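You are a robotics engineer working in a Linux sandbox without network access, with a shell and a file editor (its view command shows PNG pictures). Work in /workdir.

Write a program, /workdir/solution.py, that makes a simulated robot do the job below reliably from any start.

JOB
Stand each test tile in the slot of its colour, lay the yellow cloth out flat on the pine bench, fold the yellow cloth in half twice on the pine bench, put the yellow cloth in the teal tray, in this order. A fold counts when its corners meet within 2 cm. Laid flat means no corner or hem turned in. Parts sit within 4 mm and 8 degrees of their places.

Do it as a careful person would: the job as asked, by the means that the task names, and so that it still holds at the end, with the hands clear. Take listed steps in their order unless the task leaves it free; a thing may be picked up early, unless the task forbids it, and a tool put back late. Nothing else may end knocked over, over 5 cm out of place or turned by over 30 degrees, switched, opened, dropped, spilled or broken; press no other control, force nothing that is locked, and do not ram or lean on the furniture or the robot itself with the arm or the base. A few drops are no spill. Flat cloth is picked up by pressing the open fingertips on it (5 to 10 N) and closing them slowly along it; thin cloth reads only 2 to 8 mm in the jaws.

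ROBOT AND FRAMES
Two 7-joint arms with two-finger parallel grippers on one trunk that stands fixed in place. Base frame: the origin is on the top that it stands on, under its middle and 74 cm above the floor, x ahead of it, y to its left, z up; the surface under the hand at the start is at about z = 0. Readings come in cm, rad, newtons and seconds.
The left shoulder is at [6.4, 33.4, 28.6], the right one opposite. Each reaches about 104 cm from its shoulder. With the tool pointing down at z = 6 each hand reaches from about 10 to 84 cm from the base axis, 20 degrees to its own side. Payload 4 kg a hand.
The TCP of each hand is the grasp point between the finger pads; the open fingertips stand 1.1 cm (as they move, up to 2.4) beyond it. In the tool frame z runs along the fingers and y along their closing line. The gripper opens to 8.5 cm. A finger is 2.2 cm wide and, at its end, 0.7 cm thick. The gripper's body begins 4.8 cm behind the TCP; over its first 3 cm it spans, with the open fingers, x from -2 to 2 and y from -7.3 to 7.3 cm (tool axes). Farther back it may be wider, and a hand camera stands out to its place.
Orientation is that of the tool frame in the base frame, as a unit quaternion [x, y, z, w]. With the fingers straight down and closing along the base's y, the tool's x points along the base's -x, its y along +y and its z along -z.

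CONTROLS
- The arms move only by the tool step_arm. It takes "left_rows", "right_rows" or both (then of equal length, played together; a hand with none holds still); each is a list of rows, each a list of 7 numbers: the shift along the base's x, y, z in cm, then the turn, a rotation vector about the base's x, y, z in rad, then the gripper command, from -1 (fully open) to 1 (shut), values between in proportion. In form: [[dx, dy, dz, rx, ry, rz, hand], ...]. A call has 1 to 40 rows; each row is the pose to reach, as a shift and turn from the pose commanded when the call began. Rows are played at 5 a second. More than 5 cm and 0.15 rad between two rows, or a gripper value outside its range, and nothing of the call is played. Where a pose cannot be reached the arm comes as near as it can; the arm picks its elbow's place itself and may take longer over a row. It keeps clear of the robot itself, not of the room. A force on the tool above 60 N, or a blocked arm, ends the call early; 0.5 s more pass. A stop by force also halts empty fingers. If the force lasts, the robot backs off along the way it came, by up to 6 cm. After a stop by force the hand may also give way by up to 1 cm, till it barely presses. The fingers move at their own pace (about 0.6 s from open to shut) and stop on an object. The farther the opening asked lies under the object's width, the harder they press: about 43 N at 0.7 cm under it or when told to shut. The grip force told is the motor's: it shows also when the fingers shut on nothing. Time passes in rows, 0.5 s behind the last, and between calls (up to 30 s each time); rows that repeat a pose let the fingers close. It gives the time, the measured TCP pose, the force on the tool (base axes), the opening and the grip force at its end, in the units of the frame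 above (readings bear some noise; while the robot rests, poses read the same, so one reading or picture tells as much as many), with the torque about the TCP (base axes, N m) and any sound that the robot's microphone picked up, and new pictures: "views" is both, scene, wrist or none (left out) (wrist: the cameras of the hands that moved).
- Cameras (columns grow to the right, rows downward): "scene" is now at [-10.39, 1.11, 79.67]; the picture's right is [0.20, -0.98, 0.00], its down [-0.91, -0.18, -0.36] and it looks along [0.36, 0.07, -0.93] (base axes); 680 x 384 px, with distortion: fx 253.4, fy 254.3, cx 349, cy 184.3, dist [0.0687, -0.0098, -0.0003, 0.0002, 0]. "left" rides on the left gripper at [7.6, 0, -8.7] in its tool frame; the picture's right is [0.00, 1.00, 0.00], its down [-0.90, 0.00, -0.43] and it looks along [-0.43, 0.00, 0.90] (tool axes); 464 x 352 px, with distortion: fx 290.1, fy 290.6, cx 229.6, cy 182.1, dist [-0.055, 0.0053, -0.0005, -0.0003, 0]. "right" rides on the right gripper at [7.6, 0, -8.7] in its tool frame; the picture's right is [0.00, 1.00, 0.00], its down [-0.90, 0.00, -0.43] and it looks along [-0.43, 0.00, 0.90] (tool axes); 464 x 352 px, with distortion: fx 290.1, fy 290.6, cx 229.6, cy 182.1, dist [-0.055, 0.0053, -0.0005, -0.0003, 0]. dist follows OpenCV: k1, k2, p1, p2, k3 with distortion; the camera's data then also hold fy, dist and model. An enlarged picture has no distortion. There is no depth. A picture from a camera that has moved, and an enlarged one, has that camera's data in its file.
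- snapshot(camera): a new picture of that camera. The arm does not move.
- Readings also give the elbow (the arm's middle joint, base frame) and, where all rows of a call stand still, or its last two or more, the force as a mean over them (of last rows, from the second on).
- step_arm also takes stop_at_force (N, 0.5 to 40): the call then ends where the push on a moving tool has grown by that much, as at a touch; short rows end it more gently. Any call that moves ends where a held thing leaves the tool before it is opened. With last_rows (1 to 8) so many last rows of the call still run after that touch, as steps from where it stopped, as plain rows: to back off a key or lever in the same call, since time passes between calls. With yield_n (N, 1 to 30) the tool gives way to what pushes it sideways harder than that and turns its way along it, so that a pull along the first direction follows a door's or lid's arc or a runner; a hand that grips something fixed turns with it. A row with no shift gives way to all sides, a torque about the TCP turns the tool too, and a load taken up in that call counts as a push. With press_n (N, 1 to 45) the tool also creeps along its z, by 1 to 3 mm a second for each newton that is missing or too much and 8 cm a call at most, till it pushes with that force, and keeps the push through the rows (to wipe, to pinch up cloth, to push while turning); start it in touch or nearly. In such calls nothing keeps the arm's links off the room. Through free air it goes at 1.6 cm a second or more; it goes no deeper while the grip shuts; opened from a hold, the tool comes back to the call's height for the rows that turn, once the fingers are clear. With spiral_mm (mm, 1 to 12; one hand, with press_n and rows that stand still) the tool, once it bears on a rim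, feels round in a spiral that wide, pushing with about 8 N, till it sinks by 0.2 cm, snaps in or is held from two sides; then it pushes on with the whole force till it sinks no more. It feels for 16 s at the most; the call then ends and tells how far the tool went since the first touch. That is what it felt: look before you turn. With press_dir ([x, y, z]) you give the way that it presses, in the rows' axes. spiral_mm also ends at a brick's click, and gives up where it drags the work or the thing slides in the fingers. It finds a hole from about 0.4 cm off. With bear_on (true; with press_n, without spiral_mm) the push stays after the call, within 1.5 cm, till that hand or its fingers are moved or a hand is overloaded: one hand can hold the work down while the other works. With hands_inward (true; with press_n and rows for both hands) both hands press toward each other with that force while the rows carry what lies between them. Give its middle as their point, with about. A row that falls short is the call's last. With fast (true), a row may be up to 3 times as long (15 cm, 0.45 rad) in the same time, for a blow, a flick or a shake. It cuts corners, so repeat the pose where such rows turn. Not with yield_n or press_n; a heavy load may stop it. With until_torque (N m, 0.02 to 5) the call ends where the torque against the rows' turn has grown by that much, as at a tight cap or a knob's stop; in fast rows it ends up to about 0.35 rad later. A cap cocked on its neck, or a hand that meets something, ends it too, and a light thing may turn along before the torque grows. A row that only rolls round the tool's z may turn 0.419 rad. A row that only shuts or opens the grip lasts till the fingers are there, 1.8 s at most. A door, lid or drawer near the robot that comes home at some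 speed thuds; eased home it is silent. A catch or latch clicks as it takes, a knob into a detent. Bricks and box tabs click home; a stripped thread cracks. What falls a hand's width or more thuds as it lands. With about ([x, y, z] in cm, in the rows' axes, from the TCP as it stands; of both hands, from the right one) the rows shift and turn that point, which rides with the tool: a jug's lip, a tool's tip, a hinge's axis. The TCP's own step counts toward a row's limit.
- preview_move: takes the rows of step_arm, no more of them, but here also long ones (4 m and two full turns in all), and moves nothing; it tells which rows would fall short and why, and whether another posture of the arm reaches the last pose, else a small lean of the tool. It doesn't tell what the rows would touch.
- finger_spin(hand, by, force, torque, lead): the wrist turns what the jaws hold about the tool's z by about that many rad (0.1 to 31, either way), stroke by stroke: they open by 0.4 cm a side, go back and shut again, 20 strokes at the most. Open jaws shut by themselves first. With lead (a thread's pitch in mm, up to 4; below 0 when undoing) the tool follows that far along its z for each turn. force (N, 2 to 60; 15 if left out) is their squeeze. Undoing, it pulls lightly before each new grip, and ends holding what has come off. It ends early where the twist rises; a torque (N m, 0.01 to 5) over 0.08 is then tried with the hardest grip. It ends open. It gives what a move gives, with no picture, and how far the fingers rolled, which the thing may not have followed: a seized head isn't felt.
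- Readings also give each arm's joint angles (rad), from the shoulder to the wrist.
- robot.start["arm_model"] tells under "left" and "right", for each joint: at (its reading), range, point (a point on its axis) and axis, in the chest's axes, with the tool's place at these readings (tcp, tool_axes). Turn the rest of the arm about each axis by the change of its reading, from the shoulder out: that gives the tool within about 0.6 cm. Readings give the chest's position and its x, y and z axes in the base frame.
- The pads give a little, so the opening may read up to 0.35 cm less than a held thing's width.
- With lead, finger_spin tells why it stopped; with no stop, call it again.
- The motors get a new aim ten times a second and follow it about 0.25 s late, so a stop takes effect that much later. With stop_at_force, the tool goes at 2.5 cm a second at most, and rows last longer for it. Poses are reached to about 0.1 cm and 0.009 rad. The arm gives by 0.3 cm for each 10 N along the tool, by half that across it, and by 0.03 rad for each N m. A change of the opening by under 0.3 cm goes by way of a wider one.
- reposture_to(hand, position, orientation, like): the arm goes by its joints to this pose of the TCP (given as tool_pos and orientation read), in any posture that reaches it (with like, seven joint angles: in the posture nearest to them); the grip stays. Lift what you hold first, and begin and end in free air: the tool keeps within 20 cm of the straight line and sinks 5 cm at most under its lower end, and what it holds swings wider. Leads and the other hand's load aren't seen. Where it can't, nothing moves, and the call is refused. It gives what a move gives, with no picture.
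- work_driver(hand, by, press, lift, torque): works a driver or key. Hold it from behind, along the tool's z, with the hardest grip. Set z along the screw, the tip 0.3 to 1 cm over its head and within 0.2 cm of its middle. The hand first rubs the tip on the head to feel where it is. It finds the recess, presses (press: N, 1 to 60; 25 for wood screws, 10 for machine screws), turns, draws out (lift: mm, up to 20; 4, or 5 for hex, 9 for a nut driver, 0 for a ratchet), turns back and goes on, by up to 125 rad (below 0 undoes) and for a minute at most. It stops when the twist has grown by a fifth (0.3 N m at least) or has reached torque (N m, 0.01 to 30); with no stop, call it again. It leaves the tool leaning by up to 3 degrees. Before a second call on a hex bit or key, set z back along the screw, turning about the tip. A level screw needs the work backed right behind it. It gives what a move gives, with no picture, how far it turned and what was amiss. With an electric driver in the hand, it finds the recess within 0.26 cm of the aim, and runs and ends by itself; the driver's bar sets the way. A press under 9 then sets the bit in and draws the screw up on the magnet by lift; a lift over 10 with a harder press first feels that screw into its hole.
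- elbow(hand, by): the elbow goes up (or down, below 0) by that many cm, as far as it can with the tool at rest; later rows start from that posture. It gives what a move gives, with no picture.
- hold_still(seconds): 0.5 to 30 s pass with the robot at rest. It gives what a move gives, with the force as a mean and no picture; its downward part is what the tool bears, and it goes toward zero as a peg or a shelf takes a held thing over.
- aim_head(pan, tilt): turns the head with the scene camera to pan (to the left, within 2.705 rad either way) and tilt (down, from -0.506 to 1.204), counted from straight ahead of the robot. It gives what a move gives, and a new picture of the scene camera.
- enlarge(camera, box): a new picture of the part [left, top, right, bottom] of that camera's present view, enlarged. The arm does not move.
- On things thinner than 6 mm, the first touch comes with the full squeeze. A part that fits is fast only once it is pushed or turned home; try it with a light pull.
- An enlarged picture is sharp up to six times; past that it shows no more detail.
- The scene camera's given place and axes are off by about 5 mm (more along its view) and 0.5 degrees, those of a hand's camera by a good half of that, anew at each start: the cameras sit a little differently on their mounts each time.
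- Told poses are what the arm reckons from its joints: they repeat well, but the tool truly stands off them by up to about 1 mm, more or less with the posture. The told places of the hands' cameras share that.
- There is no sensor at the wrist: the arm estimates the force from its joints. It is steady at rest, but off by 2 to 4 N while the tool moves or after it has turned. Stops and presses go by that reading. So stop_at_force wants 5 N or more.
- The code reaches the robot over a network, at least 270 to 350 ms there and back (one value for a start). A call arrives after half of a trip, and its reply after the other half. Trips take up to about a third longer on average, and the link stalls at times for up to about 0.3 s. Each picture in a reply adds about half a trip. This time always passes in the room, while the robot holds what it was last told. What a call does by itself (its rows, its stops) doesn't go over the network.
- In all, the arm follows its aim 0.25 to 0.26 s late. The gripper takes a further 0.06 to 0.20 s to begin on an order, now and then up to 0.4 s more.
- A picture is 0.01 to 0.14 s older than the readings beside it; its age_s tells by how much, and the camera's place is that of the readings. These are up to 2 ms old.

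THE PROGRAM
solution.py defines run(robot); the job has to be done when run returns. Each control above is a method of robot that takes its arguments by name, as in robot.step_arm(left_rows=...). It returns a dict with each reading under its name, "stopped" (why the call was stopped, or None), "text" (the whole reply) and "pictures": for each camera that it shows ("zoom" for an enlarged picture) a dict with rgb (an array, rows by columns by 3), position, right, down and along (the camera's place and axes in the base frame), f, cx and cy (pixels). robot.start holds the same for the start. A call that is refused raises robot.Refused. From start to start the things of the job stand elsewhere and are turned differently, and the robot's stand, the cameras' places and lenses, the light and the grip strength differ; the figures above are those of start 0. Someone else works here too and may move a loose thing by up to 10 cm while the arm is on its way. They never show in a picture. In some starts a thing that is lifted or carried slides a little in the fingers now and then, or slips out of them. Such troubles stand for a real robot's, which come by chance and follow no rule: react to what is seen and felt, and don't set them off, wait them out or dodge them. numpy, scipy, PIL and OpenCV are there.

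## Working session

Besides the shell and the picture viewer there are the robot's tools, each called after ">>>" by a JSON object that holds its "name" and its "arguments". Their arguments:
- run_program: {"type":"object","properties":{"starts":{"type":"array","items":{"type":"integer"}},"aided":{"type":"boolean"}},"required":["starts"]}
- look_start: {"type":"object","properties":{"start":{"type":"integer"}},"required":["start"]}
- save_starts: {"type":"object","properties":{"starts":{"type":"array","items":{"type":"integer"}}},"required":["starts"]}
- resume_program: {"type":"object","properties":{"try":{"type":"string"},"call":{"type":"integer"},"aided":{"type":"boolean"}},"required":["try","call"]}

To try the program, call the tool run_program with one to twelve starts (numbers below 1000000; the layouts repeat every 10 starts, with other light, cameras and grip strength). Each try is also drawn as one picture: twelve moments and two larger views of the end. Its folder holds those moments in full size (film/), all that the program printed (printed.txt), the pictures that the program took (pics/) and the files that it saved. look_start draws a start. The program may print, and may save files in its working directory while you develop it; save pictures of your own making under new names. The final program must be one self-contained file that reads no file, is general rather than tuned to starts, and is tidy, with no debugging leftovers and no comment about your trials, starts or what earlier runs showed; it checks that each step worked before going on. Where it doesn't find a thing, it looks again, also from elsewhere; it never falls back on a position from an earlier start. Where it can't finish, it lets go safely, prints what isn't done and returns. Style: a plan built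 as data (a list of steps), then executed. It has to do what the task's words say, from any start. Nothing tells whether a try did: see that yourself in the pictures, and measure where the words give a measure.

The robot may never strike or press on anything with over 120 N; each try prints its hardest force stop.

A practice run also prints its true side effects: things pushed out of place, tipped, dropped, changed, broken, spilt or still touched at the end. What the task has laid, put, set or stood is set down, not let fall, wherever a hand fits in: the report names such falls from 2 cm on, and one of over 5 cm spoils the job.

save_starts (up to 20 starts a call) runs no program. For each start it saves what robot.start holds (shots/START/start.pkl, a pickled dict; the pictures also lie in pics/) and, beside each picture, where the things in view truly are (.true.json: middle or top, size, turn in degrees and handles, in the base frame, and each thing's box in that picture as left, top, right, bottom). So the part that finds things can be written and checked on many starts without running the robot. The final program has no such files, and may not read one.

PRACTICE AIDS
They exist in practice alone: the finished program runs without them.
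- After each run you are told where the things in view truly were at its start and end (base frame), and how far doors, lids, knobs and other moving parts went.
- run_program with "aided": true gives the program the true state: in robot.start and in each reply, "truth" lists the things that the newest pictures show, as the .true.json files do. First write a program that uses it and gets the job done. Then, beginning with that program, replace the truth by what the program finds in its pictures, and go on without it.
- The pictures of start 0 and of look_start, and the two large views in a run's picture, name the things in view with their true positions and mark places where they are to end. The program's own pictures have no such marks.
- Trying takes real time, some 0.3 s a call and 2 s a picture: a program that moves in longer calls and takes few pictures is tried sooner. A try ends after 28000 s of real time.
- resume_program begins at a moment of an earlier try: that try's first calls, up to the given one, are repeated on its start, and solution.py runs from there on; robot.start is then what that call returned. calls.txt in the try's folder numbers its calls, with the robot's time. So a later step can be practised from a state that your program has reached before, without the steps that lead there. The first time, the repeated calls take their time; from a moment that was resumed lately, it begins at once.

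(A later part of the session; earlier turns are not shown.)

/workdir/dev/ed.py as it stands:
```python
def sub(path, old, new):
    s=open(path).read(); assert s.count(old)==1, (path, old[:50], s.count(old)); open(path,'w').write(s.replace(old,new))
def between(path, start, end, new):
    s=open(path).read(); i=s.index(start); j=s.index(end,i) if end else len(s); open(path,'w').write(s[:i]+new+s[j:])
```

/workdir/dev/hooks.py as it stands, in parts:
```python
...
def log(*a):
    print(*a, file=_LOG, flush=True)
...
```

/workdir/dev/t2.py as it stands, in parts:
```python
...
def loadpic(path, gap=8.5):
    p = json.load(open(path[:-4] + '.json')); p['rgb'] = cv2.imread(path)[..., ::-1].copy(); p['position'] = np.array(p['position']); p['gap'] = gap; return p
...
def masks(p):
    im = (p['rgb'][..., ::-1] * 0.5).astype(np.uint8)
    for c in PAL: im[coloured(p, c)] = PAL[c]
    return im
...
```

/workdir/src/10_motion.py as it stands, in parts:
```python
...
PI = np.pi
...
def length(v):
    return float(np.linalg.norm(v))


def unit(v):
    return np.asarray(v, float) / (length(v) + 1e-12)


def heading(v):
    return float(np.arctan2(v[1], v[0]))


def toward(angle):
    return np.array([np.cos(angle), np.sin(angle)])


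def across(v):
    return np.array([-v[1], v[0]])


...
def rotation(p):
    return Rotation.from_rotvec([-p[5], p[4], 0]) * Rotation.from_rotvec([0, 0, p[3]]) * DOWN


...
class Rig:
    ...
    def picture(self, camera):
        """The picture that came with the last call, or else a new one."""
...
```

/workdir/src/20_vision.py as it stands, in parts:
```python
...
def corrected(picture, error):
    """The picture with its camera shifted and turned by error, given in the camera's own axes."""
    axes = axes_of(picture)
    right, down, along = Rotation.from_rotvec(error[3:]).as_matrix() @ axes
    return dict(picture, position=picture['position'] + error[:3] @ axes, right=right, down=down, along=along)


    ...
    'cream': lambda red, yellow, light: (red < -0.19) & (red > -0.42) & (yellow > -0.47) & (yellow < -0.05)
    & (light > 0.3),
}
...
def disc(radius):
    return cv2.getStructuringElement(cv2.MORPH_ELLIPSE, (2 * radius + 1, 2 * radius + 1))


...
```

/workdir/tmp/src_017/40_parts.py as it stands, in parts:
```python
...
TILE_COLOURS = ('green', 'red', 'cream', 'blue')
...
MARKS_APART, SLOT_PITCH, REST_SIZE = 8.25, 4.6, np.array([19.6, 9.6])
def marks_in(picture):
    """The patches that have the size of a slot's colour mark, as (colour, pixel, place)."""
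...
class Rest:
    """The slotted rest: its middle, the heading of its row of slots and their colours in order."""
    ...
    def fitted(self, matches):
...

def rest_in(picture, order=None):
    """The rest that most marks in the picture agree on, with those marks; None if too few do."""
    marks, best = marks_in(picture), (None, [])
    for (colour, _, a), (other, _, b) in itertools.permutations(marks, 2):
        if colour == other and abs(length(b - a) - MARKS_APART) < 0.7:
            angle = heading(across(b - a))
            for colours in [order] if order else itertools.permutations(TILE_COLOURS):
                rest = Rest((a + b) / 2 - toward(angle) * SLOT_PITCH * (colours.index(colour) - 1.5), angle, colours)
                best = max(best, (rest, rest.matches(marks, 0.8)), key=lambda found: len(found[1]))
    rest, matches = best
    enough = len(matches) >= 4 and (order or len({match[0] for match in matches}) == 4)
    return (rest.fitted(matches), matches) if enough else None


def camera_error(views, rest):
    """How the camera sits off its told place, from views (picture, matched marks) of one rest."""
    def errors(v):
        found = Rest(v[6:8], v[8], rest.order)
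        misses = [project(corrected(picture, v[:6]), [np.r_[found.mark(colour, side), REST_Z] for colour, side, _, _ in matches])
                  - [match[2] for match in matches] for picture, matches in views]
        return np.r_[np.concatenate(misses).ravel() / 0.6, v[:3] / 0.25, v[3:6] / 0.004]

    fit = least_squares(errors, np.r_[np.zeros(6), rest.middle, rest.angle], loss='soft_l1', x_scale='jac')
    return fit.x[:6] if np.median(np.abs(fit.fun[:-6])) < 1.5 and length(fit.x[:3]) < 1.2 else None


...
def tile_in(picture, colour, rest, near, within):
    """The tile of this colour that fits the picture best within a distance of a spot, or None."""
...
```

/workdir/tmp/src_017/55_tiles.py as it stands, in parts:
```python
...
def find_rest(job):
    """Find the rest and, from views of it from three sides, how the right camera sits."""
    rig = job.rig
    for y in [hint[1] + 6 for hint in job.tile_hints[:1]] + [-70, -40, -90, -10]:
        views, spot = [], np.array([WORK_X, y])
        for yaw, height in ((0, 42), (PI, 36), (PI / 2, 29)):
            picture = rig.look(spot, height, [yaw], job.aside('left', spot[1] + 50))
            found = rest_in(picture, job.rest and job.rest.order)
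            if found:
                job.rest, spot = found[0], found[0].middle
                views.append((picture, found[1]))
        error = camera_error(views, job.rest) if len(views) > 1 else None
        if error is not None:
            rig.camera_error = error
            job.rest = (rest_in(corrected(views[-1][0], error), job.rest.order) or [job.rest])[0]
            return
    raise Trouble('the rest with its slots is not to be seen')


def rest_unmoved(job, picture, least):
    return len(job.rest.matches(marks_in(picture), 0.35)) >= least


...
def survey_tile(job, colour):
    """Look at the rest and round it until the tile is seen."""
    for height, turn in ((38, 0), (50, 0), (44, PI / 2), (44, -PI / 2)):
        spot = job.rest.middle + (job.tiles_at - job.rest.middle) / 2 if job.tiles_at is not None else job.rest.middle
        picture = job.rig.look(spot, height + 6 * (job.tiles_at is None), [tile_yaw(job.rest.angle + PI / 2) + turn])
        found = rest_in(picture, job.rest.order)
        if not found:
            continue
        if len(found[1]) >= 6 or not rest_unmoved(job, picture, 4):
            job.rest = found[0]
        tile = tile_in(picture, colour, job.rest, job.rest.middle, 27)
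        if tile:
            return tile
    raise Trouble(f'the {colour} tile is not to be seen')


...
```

```bash
cd /workdir && for n in 0 10; do sed -n '1,/== cloth 1 /p' runs/017_start$n/log.txt | grep -E "> tile_in \('(blue)|moved blue|camera_err" | cut -c1-150; done; sed -n '/camera_err/,/moved green test tile .38.1, -77.1, 5.0/p' runs/017_start10/log.txt | cut -c1-200;  cat > dev/t9.py <<'E'
# tile pictures of a run: python3 dev/t9.py run  -> list of (picture, tile_in log line)
import glob, json, re, sys
exec(open('dev/t2.py').read().split("if __name__")[0])
def tile_looks(d):
    L=open(d+'/log.txt').read().split('\n'); err=np.zeros(6); out=[]; rest=None
    pics=[(f,np.array(json.load(open(f[:-4]+'.json'))['position'])) for f in sorted(glob.glob(d+'/pics/*right.png'))]; used=0; cur=None
    for i,l in enumerate(L):
        if '> camera_error [' in l: err=np.array(eval(l.split('camera_error')[1].split('(')[0]))
        if '> rest_in (([' in l:
            v=eval(l.split('rest_in')[1].rsplit('(',1)[0]); rest=Rest(v[0][0],np.radians(v[0][1]),None)
        if '> tile_in' in l:
            prev=next(x for x in L[i::-1] if x.startswith('#') and ' r[' in x); r=eval(re.search(r' r(\[.*?\])',prev).group(1))
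            cam=np.array(r[:3])+rotation(np.r_[r,0]).apply([7.6,0,-11.1])
            if cur is None or cur[0]!=prev:
                k=next((k for k in range(used,len(pics)) if length(pics[k][1]-cam)<1),None)
                if k is None: continue
                used=k+1; cur=(prev,pics[k][0])
            p=corrected(loadpic(cur[1]),err); v=eval(l.split('tile_in')[1].rsplit('(',1)[0])
            order=('blue','cream','red','green'); rest.order=order if np.cos(rest.angle)>0 else order[::-1]
            out.append((cur[1],p,v,rest,'pick_tile' in prev))
    return out
if __name__=='__main__':
    ims=[]
    for d,c,ks in (('runs/017_start1','cream',[0,1]),('runs/017_start5','cream',[1]),('runs/017_start0','blue',[-4,-3]),('runs/017_start10','blue',[-1])):
        T=[t for t in tile_looks(d) if t[2][0]==c]
        for k in ks: f,p,v,rest,near=T[k]; print(f,v); ims.append(np.vstack([p['rgb'][...,::-1],masks(p)]))
    cv2.imwrite('tmp/m.png',cv2.resize(np.vstack([np.hstack(ims[:3]),np.hstack(ims[3:])]),None,fx=1,fy=1))
E
python3 dev/t9.py
```

```text
   > camera_error [0.0947, 0.0353, 0.1087, 0.0042, 0.0012, -0.0015] (0.1s)
   > tile_in ('blue', ([43.62, -76.3], 99.3, 6.9), [[43.6, -76.2, 3.9], 99.0, 0]) (0.2s)
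   > tile_in ('blue', ([43.5, -76.22], 98.6, 6.9), [[43.6, -76.2, 3.9], 99.0, 0]) (0.1s)
      moved blue test tile [43.6, -76.2, 3.9] -> [43.5, -76.2, 3.9] 99.0 1
      moved blue test tile [43.5, -76.2, 3.9] -> [32.0, -64.9, 11.6] 99.0 1
      moved blue test tile [32.0, -64.9, 11.6] -> [32.0, -64.9, 7.3] 99.0 0
      moved blue test tile [32.0, -64.9, 7.3] -> [32.0, -64.9, 5.1] 99.0 0
   > camera_error [-0.1815, 0.3518, -0.4823, 0.0053, -0.0, -0.0005] (0.1s)
   > tile_in ('blue', ([43.63, -76.2], 97.8, 6.9), [[43.6, -76.2, 3.9], 99.0, 0]) (0.3s)
   > tile_in ('blue', ([43.69, -76.2], 98.3, 6.9), [[43.6, -76.2, 3.9], 99.0, 0]) (0.1s)
      moved blue test tile [43.7, -76.2, 3.9] -> [39.8, -76.3, 1.7] 105.0 90
   > tile_in ('blue', ([39.87, -76.35], 14.4, 2.5), [[39.8, -76.3, 1.7], 105.0, 90]) (0.4s)
   > camera_error [-0.1815, 0.3518, -0.4823, 0.0053, -0.0, -0.0005] (0.1s)
   > rest_in (([38.9, -63.74], 8.4, 8), [[38.8, -63.7, 2.3], 99.0]) (0.0s)
#5 18.8 survey_tile/look r[38.11, -58.17, 31.17, 1.72, -0.05, 0.3] g8.53 F-0 [[25.1, -12.3, 1.4], [36.3, -14.5, 0.9], [19.9, -20.1, 0.1], [12.4, -9.5, 0.1]] 
   > rest_in (([38.85, -63.81], 8.3, 8), [[38.8, -63.7, 2.3], 99.0]) (0.1s)
   > tile_in ('green', ([38.02, -77.19], 99.0, 6.9), [[38.0, -77.0, 3.9], 99.0, 0]) (0.4s)
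#6 22.1 place_tile/pick_tile r[38.04, -77.21, 11.86, 1.73, -0.0, -0.0] g8.53 F-0  
   > tile_in ('green', ([38.15, -77.07], 98.5, 6.9), [[38.0, -77.0, 3.9], 99.0, 0]) (0.1s)
#7 24.3 place_tile/pick_tile r[38.08, -77.01, 7.86, 1.72, 0.0, -0.01] g3.40 F0  
#8 26.0 place_tile/pick_tile r[38.21, -77.14, 4.38, 1.72, 0.01, 0.01] g3.40 F1  
      moved green test tile [38.0, -77.0, 3.9] -> [38.2, -77.0, 3.9] 98.0 0
#9 27.3 place_tile/pick_tile r[38.17, -77.01, 4.22, 1.72, -0.0, 0.0] g1.60 F-1  
      moved green test tile [38.2, -77.0, 3.9] -> [45.6, -62.8, 11.9] 99.0 0
#10 31.2 place_tile/seat_tile r[45.62, -62.85, 12.16, 1.72, 0.0, -0.0] g1.60 F-1  
   > rest_unmoved True (0.0s)
      moved green test tile [45.6, -62.8, 11.9] -> [45.7, -62.8, 7.2] 98.0 1
#11 32.9 place_tile/seat_tile r[45.69, -62.83, 7.81, 1.72, -0.0, -0.01] g1.60 F-1  
      moved green test tile [45.7, -62.8, 7.2] -> [45.7, -62.8, 6.4] 98.0 1
#12 34.6 seat_tile/lower_tile r[45.75, -62.83, 6.99, 1.72, -0.0, -0.0] g1.60 F-2  STOP stopped in row 4 (right hand): the force on the tool changed by as much as was asked; the commanded pose now lies
      moved green test tile [45.7, -62.8, 6.4] -> [38.1, -77.1, 5.0] 98.0 0
#13 38.4 place_tile/seat_tile r[38.1, -77.09, 5.56, 1.71, 0.0, 0.0] g1.60 F-0  
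      moved green test tile [38.1, -77.1, 5.0] -> [38.1, -77.1, 3.9] 98.0 0
runs/017_start1/pics/032_right.png ('cream', ([27.77, -89.49], 84.5, 6.9), [[27.9, -89.4, 3.9], 85.0, 0])
runs/017_start1/pics/033_right.png ('cream', None, [[27.9, -89.4, 3.9], 85.0, 0])
runs/017_start5/pics/033_right.png ('cream', None, [[28.9, -70.4, 3.9], 60.0, 0])Traceback (most recent call last):
  File "/workdir/dev/t9.py", line 26, in <module>
    for k in ks: f,p,v,rest,near=T[k]; print(f,v); ims.append(np.vstack([p['rgb'][...,::-1],masks(p)]))
                                 ~^^^
IndexError: list index out of range
```

View /workdir/tmp/m.png

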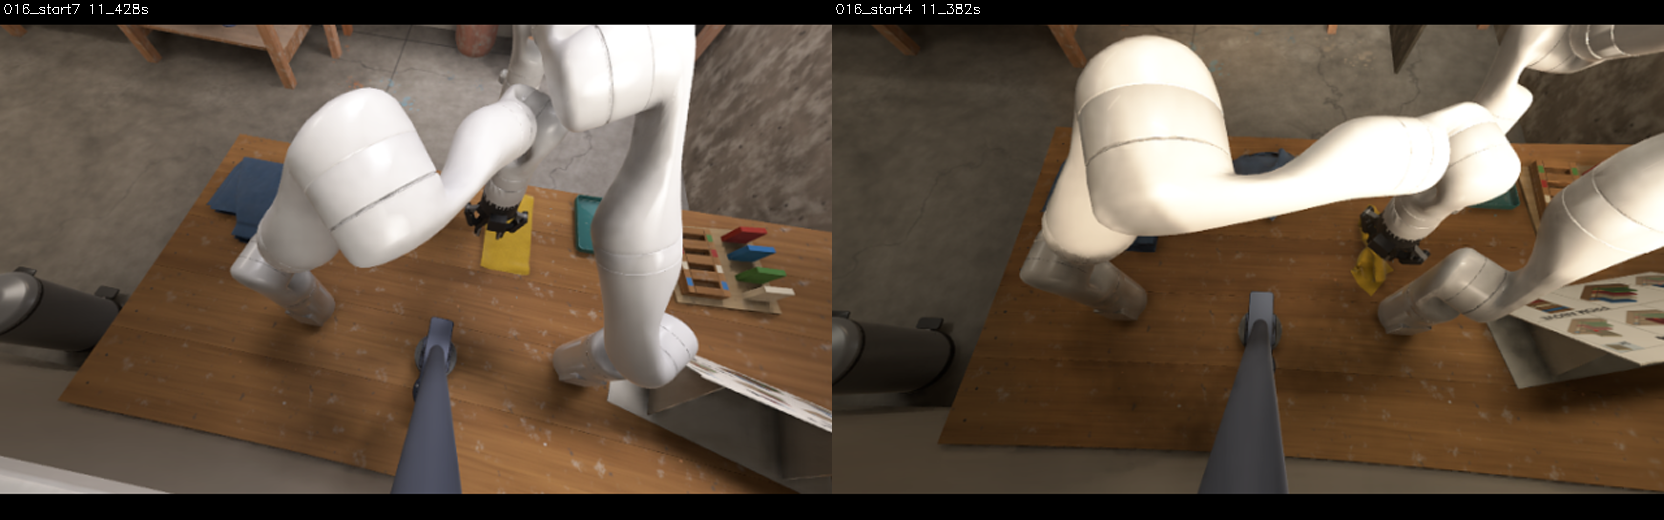

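```bash
cd /workdir && grep -n -B9 -A4 "moved blue test tile .43.7, -76.2, 3.9. -> .39.8" runs/017_start10/log.txt | cut -c1-260; grep -A14 "moved blue test tile .32.0, -64.9, 7.3" runs/017_start0/log.txt | cut -c1-130; ls runs/017_start0/pics | grep right.png | head -40 | tr '\n' ' '
```

```text
88-   > tile_in ('cream', ([36.8, -63.88], 96.6, 8.1), [[36.7, -64.1, 5.1], 98.0, 0]) (0.4s)
89-   > rest_in (([38.95, -63.77], 8.3, 5), [[38.9, -63.8, 2.3], 98.0]) (0.0s)
90-   > rest_unmoved True (0.0s)
91-   > tile_in ('blue', ([43.63, -76.2], 97.8, 6.9), [[43.6, -76.2, 3.9], 99.0, 0]) (0.3s)
92-#44 111.3 place_tile/pick_tile r[43.61, -76.21, 11.84, 1.71, 0.0, 0.0] g8.53 F0  
93-   > tile_in ('blue', ([43.69, -76.2], 98.3, 6.9), [[43.6, -76.2, 3.9], 99.0, 0]) (0.1s)
94-#45 113.5 place_tile/pick_tile r[43.75, -76.17, 7.89, 1.71, 0.0, 0.0] g3.36 F1  
95-#46 115.2 place_tile/pick_tile r[43.71, -76.18, 4.35, 1.71, -0.0, 0.0] g3.36 F1  
96-#47 116.5 place_tile/pick_tile r[43.68, -76.29, 4.35, 1.72, -0.0, 0.0] g1.60 F1  
97:      moved blue test tile [43.7, -76.2, 3.9] -> [39.8, -76.3, 1.7] 105.0 90
98-#48 118.9 place_tile/seat_tile r[42.53, -75.01, 12.17, 1.71, 0.0, -0.01] g0.00 F1  STOP stopped in row 8 (right hand): the held thing left the tool; the commanded pose is now the measured one
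99-#49 121.2 seat_tile/let_go r[42.56, -75.02, 12.13, 1.71, 0.0, -0.01] g3.40 F0  
100-#50 123.9 survey_tile/look r[37.71, -65.08, 25.14, 1.71, -0.05, 0.3] g8.53 F-0 [[25.1, -12.3, 1.4], [36.3, -14.5, 0.9], [19.9, -20.1, 0.1], [12.4, -9.5, 0.1]] 
101-   > rest_in (([38.97, -63.77], 8.3, 5), [[38.9, -63.8, 2.3], 98.0]) (0.0s)
      moved blue test tile [32.0, -64.9, 7.3] -> [32.0, -64.9, 5.1] 99.0 0
#39 94.6 seat_tile/lower_tile r[32.02, -64.91, 5.52, 1.73, 0.0, 0.0] g1.61 F4  
#40 97.0 seat_tile/let_go r[31.98, -64.87, 9.86, 1.73, 0.0, 0.0] g2.59 F-1  
#41 99.5 survey_tile/look r[37.71, -65.18, 25.16, 1.73, -0.05, 0.3] g8.47 F-0 [[25.1, -12.3, 1.4], [36.3, -14.5, 0.9], [19.9, -20.
   > rest_in (None, [[38.8, -63.8, 2.3], 99.0]) (0.0s)
#42 101.9 survey_tile/look r[37.51, -64.8, 37.09, 1.73, -0.04, 0.29] g8.47 F-2 [[25.1, -12.3, 1.4], [36.3, -14.5, 0.9], [19.9, -20
   > rest_in (None, [[38.8, -63.8, 2.3], 99.0]) (0.0s)
#43 106.4 survey_tile/look r[32.86, -71.44, 31.15, 3.3, -0.3, -0.04] g8.47 F0 [[25.1, -12.3, 1.4], [36.3, -14.5, 0.9], [19.9, -20.
   > rest_in (None, [[38.8, -63.8, 2.3], 99.0]) (0.0s)
#44 111.9 survey_tile/look r[42.73, -69.9, 31.19, 0.55, 0.22, 0.04] g8.47 F-2 [[25.1, -12.3, 1.4], [36.3, -14.5, 0.9], [19.9, -20.
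#45 114.0 survey_tile/look r[44.05, -69.66, 31.14, 0.16, 0.3, 0.05] g8.47 F-3 [[25.1, -12.3, 1.4], [36.3, -14.5, 0.9], [19.9, -20.
   > rest_in (None, [[38.8, -63.8, 2.3], 99.0]) (0.0s)
#46 118.9 find/look l[42.97, 18.54, 22.02, 1.15, -0.0, -0.0] g4.03 F-1 r[29.96, -7.41, 41.06, 1.57, 0.0, 0.29] g8.47 F-0 [[25.1, -
== cloth 1 t 118.9 [ 23.7 -14.3] [24.9 12.3] misfit [5.1 4.4] open 0.28 sides [11.4, 17.3, 13.0, 13.1] diag 9.5 24.4 z [1.4, 0.9, 
#47 123.3 clear_tray/hover l[43.06, 17.8, 21.93, 1.15, 0.0, 0.0] g4.03 F-2 r[32.24, -14.22, 8.29, 3.08, 0.0, 0.0] g4.01 F-0  
000_right.png 001_right.png 004_right.png 005_right.png 007_right.png 008_right.png 013_right.png 019_right.png 020_right.png 026_right.png 031_right.png 033_right.png 038_right.png 044_right.png 045_right.png 050_right.png 056_right.png 057_right.png 058_right.png 061_right.png 063_right.png 064_right.png 073_right.png 074_right.png 075_right.png 082_right.png 083_right.png 092_right.png 094_right.png 103_right.png 104_right.png 114_right.png 115_right.png 126_right.png 127_right.png 136_right.png 138_right.png 147_right.png 149_right.png 158_right.png 
```

```bash
cd /workdir && python3 - <<'E'
import sys; sys.argv=['x']
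exec(open('dev/t2.py').read().split("if __name__")[0])
ims=[]
for f in ['017_start1/pics/032','017_start1/pics/033','017_start5/pics/033','017_start0/pics/056','017_start0/pics/057','017_start0/pics/058']:
    p=loadpic('runs/'+f+'_right.png'); ims.append(np.vstack([p['rgb'][...,::-1],masks(p)])); print(f,[(m[0],m[2].round(1).tolist()) for m in marks_in(p)])
cv2.imwrite('tmp/m.png',np.vstack([np.hstack(ims[:3]),np.hstack(ims[3:])]))
E
```

```text
017_start1/pics/032 [('green', [43.900001525878906, -82.5999984741211]), ('red', [39.29999923706055, -82.0999984741211]), ('cream', [34.599998474121094, -81.5999984741211]), ('cream', [35.5, -73.4000015258789]), ('blue', [30.0, -81.19999694824219]), ('blue', [30.899999618530273, -72.9000015258789])]
017_start1/pics/033 [('cream', [28.100000381469727, -94.19999694824219]), ('cream', [34.79999923706055, -81.5]), ('cream', [35.599998474121094, -73.4000015258789]), ('blue', [30.200000762939453, -81.0]), ('blue', [31.0, -72.9000015258789])]
017_start5/pics/033 [('cream', [43.29999923706055, -58.79999923706055]), ('blue', [35.0, -63.599998474121094]), ('blue', [39.20000076293945, -56.400001525878906])]
017_start0/pics/056 [('green', [46.400001525878906, -67.0]), ('red', [41.900001525878906, -67.69999694824219]), ('cream', [37.29999923706055, -68.5]), ('cream', [47.599998474121094, -74.19999694824219]), ('cream', [48.400001525878906, -77.30000305175781]), ('cream', [34.0, -80.9000015258789]), ('blue', [32.70000076293945, -69.0999984741211])]
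017_start0/pics/057 [('green', [46.599998474121094, -67.0]), ('red', [41.900001525878906, -67.69999694824219]), ('cream', [37.400001525878906, -68.5]), ('cream', [51.70000076293945, -78.0999984741211]), ('cream', [69.80000305175781, -67.69999694824219]), ('blue', [32.79999923706055, -69.19999694824219])]
017_start0/pics/058 [('green', [46.5, -66.69999694824219]), ('red', [41.900001525878906, -67.4000015258789]), ('cream', [37.400001525878906, -68.0999984741211]), ('cream', [42.900001525878906, -78.4000015258789]), ('blue', [32.79999923706055, -68.9000015258789])]
```

View /workdir/tmp/m.png

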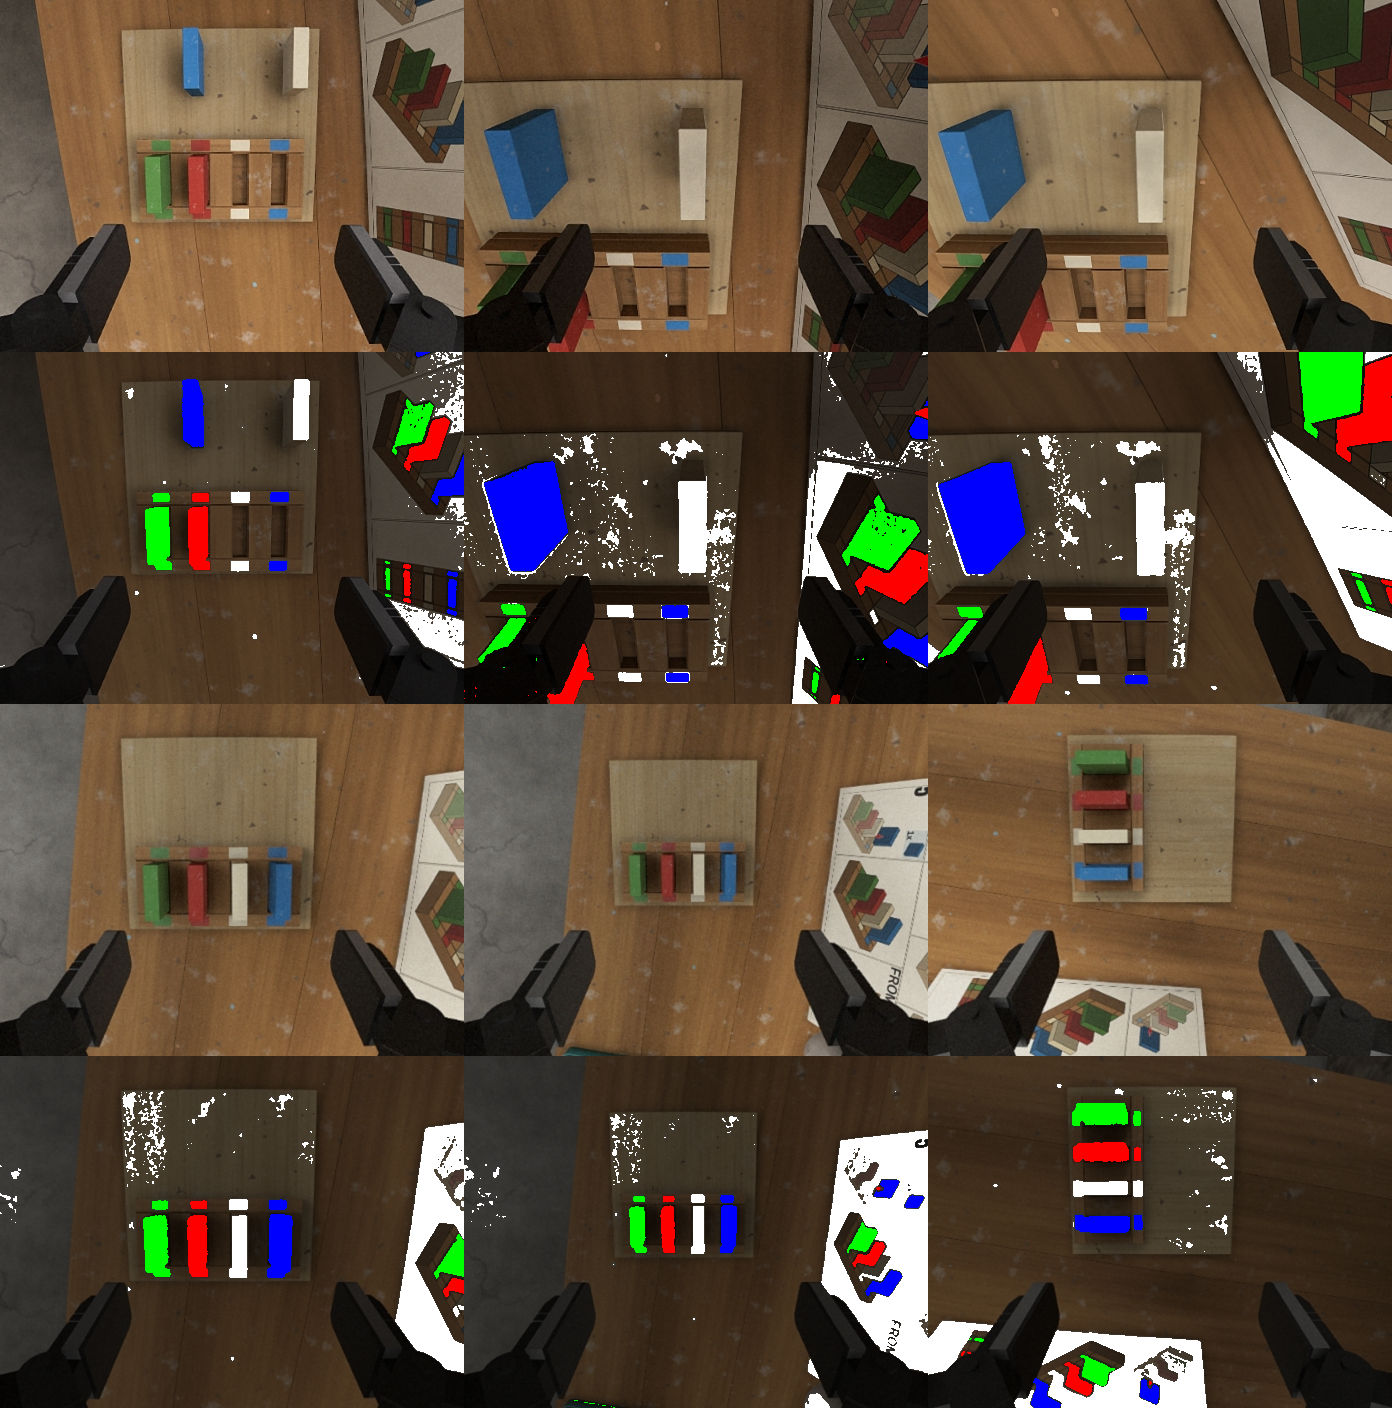

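```bash
cd /workdir && python3 - <<'E'
exec(open('/workdir/dev/ed.py').read())
V='/workdir/src/20_vision.py'; P='/workdir/src/40_parts.py'; T='/workdir/src/55_tiles.py'
sub(V,"    & (light > 0.3),","    & (light > 0.3) & (light > cv2.dilate(cv2.blur(light, (3, 3)), disc(5)) - 0.2),")
between(P,"def rest_in(","def camera_error(",'''def rests_through(picture, marks, order):
    """The rests that pairs of marks allow: of one slot or, on the camera's side, of two slots."""
    for (colour, _, a), (other, _, b) in itertools.permutations(marks, 2):
        if colour == other and abs(length(b - a) - MARKS_APART) < 0.7:
            angle = heading(across(b - a))
            for colours in [order] if order else itertools.permutations(TILE_COLOURS):
                yield Rest((a + b) / 2 - toward(angle) * SLOT_PITCH * (colours.index(colour) - 1.5), angle, colours)
        elif order and abs(length(b - a) - SLOT_PITCH * (order.index(other) - order.index(colour))) < 0.7 and colour != other:
            row = unit(b - a)
            side = across(row) * np.sign(across(row) @ (picture['position'][:2] - a))
            yield Rest(a - side * MARKS_APART / 2 - row * SLOT_PITCH * (order.index(colour) - 1.5), heading(row), order)


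def rest_in(picture, known=None):
    """The rest that most marks in the picture agree on, with those marks; None if too few do."""
    marks, order = marks_in(picture), known and known.order
    rests = [known] * (known is not None) + list(rests_through(picture, marks, order))
    rest, matches = max(((rest, rest.matches(marks, 0.8)) for rest in rests), key=lambda found: len(found[1]), default=(None, []))
    enough = len(matches) >= 3 if known else len({match[0] for match in matches}) == 4
    return (rest.fitted(matches), matches) if enough else None


''')
sub(T,"rest_in(picture, job.rest and job.rest.order)","rest_in(picture, job.rest)")
sub(T,"rest_in(corrected(views[-1][0], error), job.rest.order)","rest_in(corrected(views[-1][0], error), job.rest)")
sub(T,"found = rest_in(picture, job.rest.order)","found = rest_in(picture, job.rest)")
sub(T,"not rest_unmoved(job, picture, 4)","not rest_unmoved(job, picture, 3)")
E
cat >> dev/t9.py <<'E'
E
python3 - <<'E'
import sys,time
exec(open('/workdir/dev/t9.py').read().split("if __name__=='__main__':\n    ims=[]")[0])
for d in ['runs/017_start%d'%n for n in (0,1,5,10)]:
    for f,p,v,rest,near in tile_looks(d):
        c,old,(tc,ty,tt)=v
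        if c!='cream' or tc is None: continue
        t=tile_in(p,c,rest,np.array(tc[:2]) if near else rest.middle,6 if near else 27); r=rest_in(p,rest)
        print(f[5:],near,old and old[2],t and ((t.middle-tc[:2]).round(2),round(np.degrees(t.angle%PI)-ty%180,1),t.top), r and ((r[0].middle-rest.middle).round(2),len(r[1])))
for k in (56,57,58):
    p=loadpic('runs/017_start0/pics/0%d_right.png'%k)
    for off in ([0,0],[5,6]):
        r=rest_in(p,Rest(np.array([38.8,-63.8])+off,np.radians(9),('blue','cream','red','green'))); print(r and (r[0].middle.round(2),len(r[1])), tile_in(p,'blue',r[0],r[0].middle,27).top)
E
```

```text
017_start0/pics/031_right.png False 6.9 (array([ 0.01, -0.08]), np.float64(-0.2), 6.9) (array([0.  , 0.02]), 6)
017_start0/pics/033_right.png True 6.9 (array([-0.07, -0.01]), np.float64(-0.4), 6.9) (array([-0.04,  0.11]), 4)
017_start0/pics/044_right.png False 8.1 (array([-0.03,  0.26]), np.float64(-1.0), 8.1) (array([-0., -0.]), 5)
017_start1/pics/032_right.png False 6.9 (array([-0.08, -0.02]), np.float64(-0.9), 6.9) (array([0., 0.]), 6)
017_start1/pics/033_right.png True None (array([0.02, 0.02]), np.float64(-0.7), 6.9) (array([0.08, 0.05]), 4)
017_start1/pics/035_right.png False 6.9 (array([-0.07, -0.05]), np.float64(-1.1), 6.9) (array([0.01, 0.  ]), 6)
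017_start1/pics/036_right.png True None (array([-0.  ,  0.04]), np.float64(-0.8), 6.9) (array([0.1 , 0.07]), 4)
017_start1/pics/038_right.png False 6.9 (array([-0.07, -0.01]), np.float64(-1.2), 6.9) (array([0.  , 0.01]), 6)
017_start1/pics/039_right.png True None (array([0.01, 0.02]), np.float64(-0.5), 6.9) (array([0.06, 0.05]), 4)
017_start1/pics/041_right.png False 6.9 (array([-0.08, -0.01]), np.float64(-0.8), 6.9) (array([ 0., -0.]), 6)
017_start1/pics/042_right.png True None (array([0.01, 0.04]), np.float64(-0.9), 6.9) (array([0.07, 0.07]), 4)
017_start1/pics/044_right.png False 6.9 (array([-0.07, -0.07]), np.float64(-1.4), 6.9) (array([ 0., -0.]), 6)
017_start1/pics/045_right.png True None (array([0.02, 0.02]), np.float64(-0.6), 6.9) (array([0.08, 0.03]), 4)
017_start1/pics/047_right.png False 6.9 (array([-0.06, -0.06]), np.float64(-0.7), 6.9) (array([ 0.  , -0.01]), 6)
017_start1/pics/048_right.png True None (array([-0.01,  0.01]), np.float64(-0.9), 6.9) (array([-0.  ,  0.05]), 4)
017_start5/pics/032_right.png False 6.9 (array([-0.03,  0.  ]), np.float64(-0.7), 6.9) (array([-0.  ,  0.01]), 6)
017_start5/pics/033_right.png True None (array([-0.02,  0.01]), np.float64(-0.3), 6.9) (array([0.05, 0.07]), 3)
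017_start5/pics/035_right.png False 6.9 (array([-0.05, -0.04]), np.float64(0.8), 6.9) (array([0.  , 0.01]), 6)
017_start5/pics/036_right.png True None (array([-0.04, -0.  ]), np.float64(-0.2), 6.9) (array([0.04, 0.06]), 3)
017_start5/pics/038_right.png False 6.9 (array([-0.34, -0.11]), np.float64(-0.3), 6.0) (array([ 0., -0.]), 6)
017_start5/pics/039_right.png True None (array([-0.05, -0.02]), np.float64(-0.3), 6.9) (array([0.01, 0.03]), 3)
017_start5/pics/041_right.png False 6.9 (array([-0.05,  0.01]), np.float64(-0.4), 6.9) (array([-0.01,  0.01]), 6)
017_start5/pics/042_right.png True None (array([-0.07, -0.  ]), np.float64(-0.3), 6.9) (array([-0.01,  0.04]), 3)
017_start5/pics/044_right.png False 6.9 (array([-0.03,  0.03]), np.float64(0.9), 6.9) (array([-0.  , -0.01]), 6)
017_start5/pics/045_right.png True None (array([-0.05,  0.  ]), np.float64(-0.3), 6.9) (array([-0.  ,  0.02]), 3)
017_start5/pics/047_right.png False 6.9 (array([-0.07, -0.01]), np.float64(0.2), 6.9) (array([-0.  ,  0.01]), 6)
017_start5/pics/048_right.png True None (array([-0.04,  0.03]), np.float64(-0.2), 6.9) (array([0.04, 0.09]), 3)
017_start10/pics/047_right.png False 6.9 (array([0.03, 0.04]), np.float64(-0.7), 6.9) (array([-0.  , -0.01]), 6)
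017_start10/pics/049_right.png True 6.9 (array([0.11, 0.09]), np.float64(-0.2), 6.9) (array([0.1 , 0.03]), 4)
017_start10/pics/060_right.png False 8.1 (array([0.06, 0.27]), np.float64(0.2), 8.1) (array([ 0.01, -0.  ]), 5)
(array([ 38.9 , -63.98]), 4) 8.1
(array([ 38.9 , -63.98]), 4) 8.1
(array([ 38.98, -64.01]), 4) 8.1
(array([ 38.98, -64.01]), 4) 8.1
(array([ 39.  , -63.69]), 4) 8.1
(array([ 39.  , -63.69]), 4) 8.1
```

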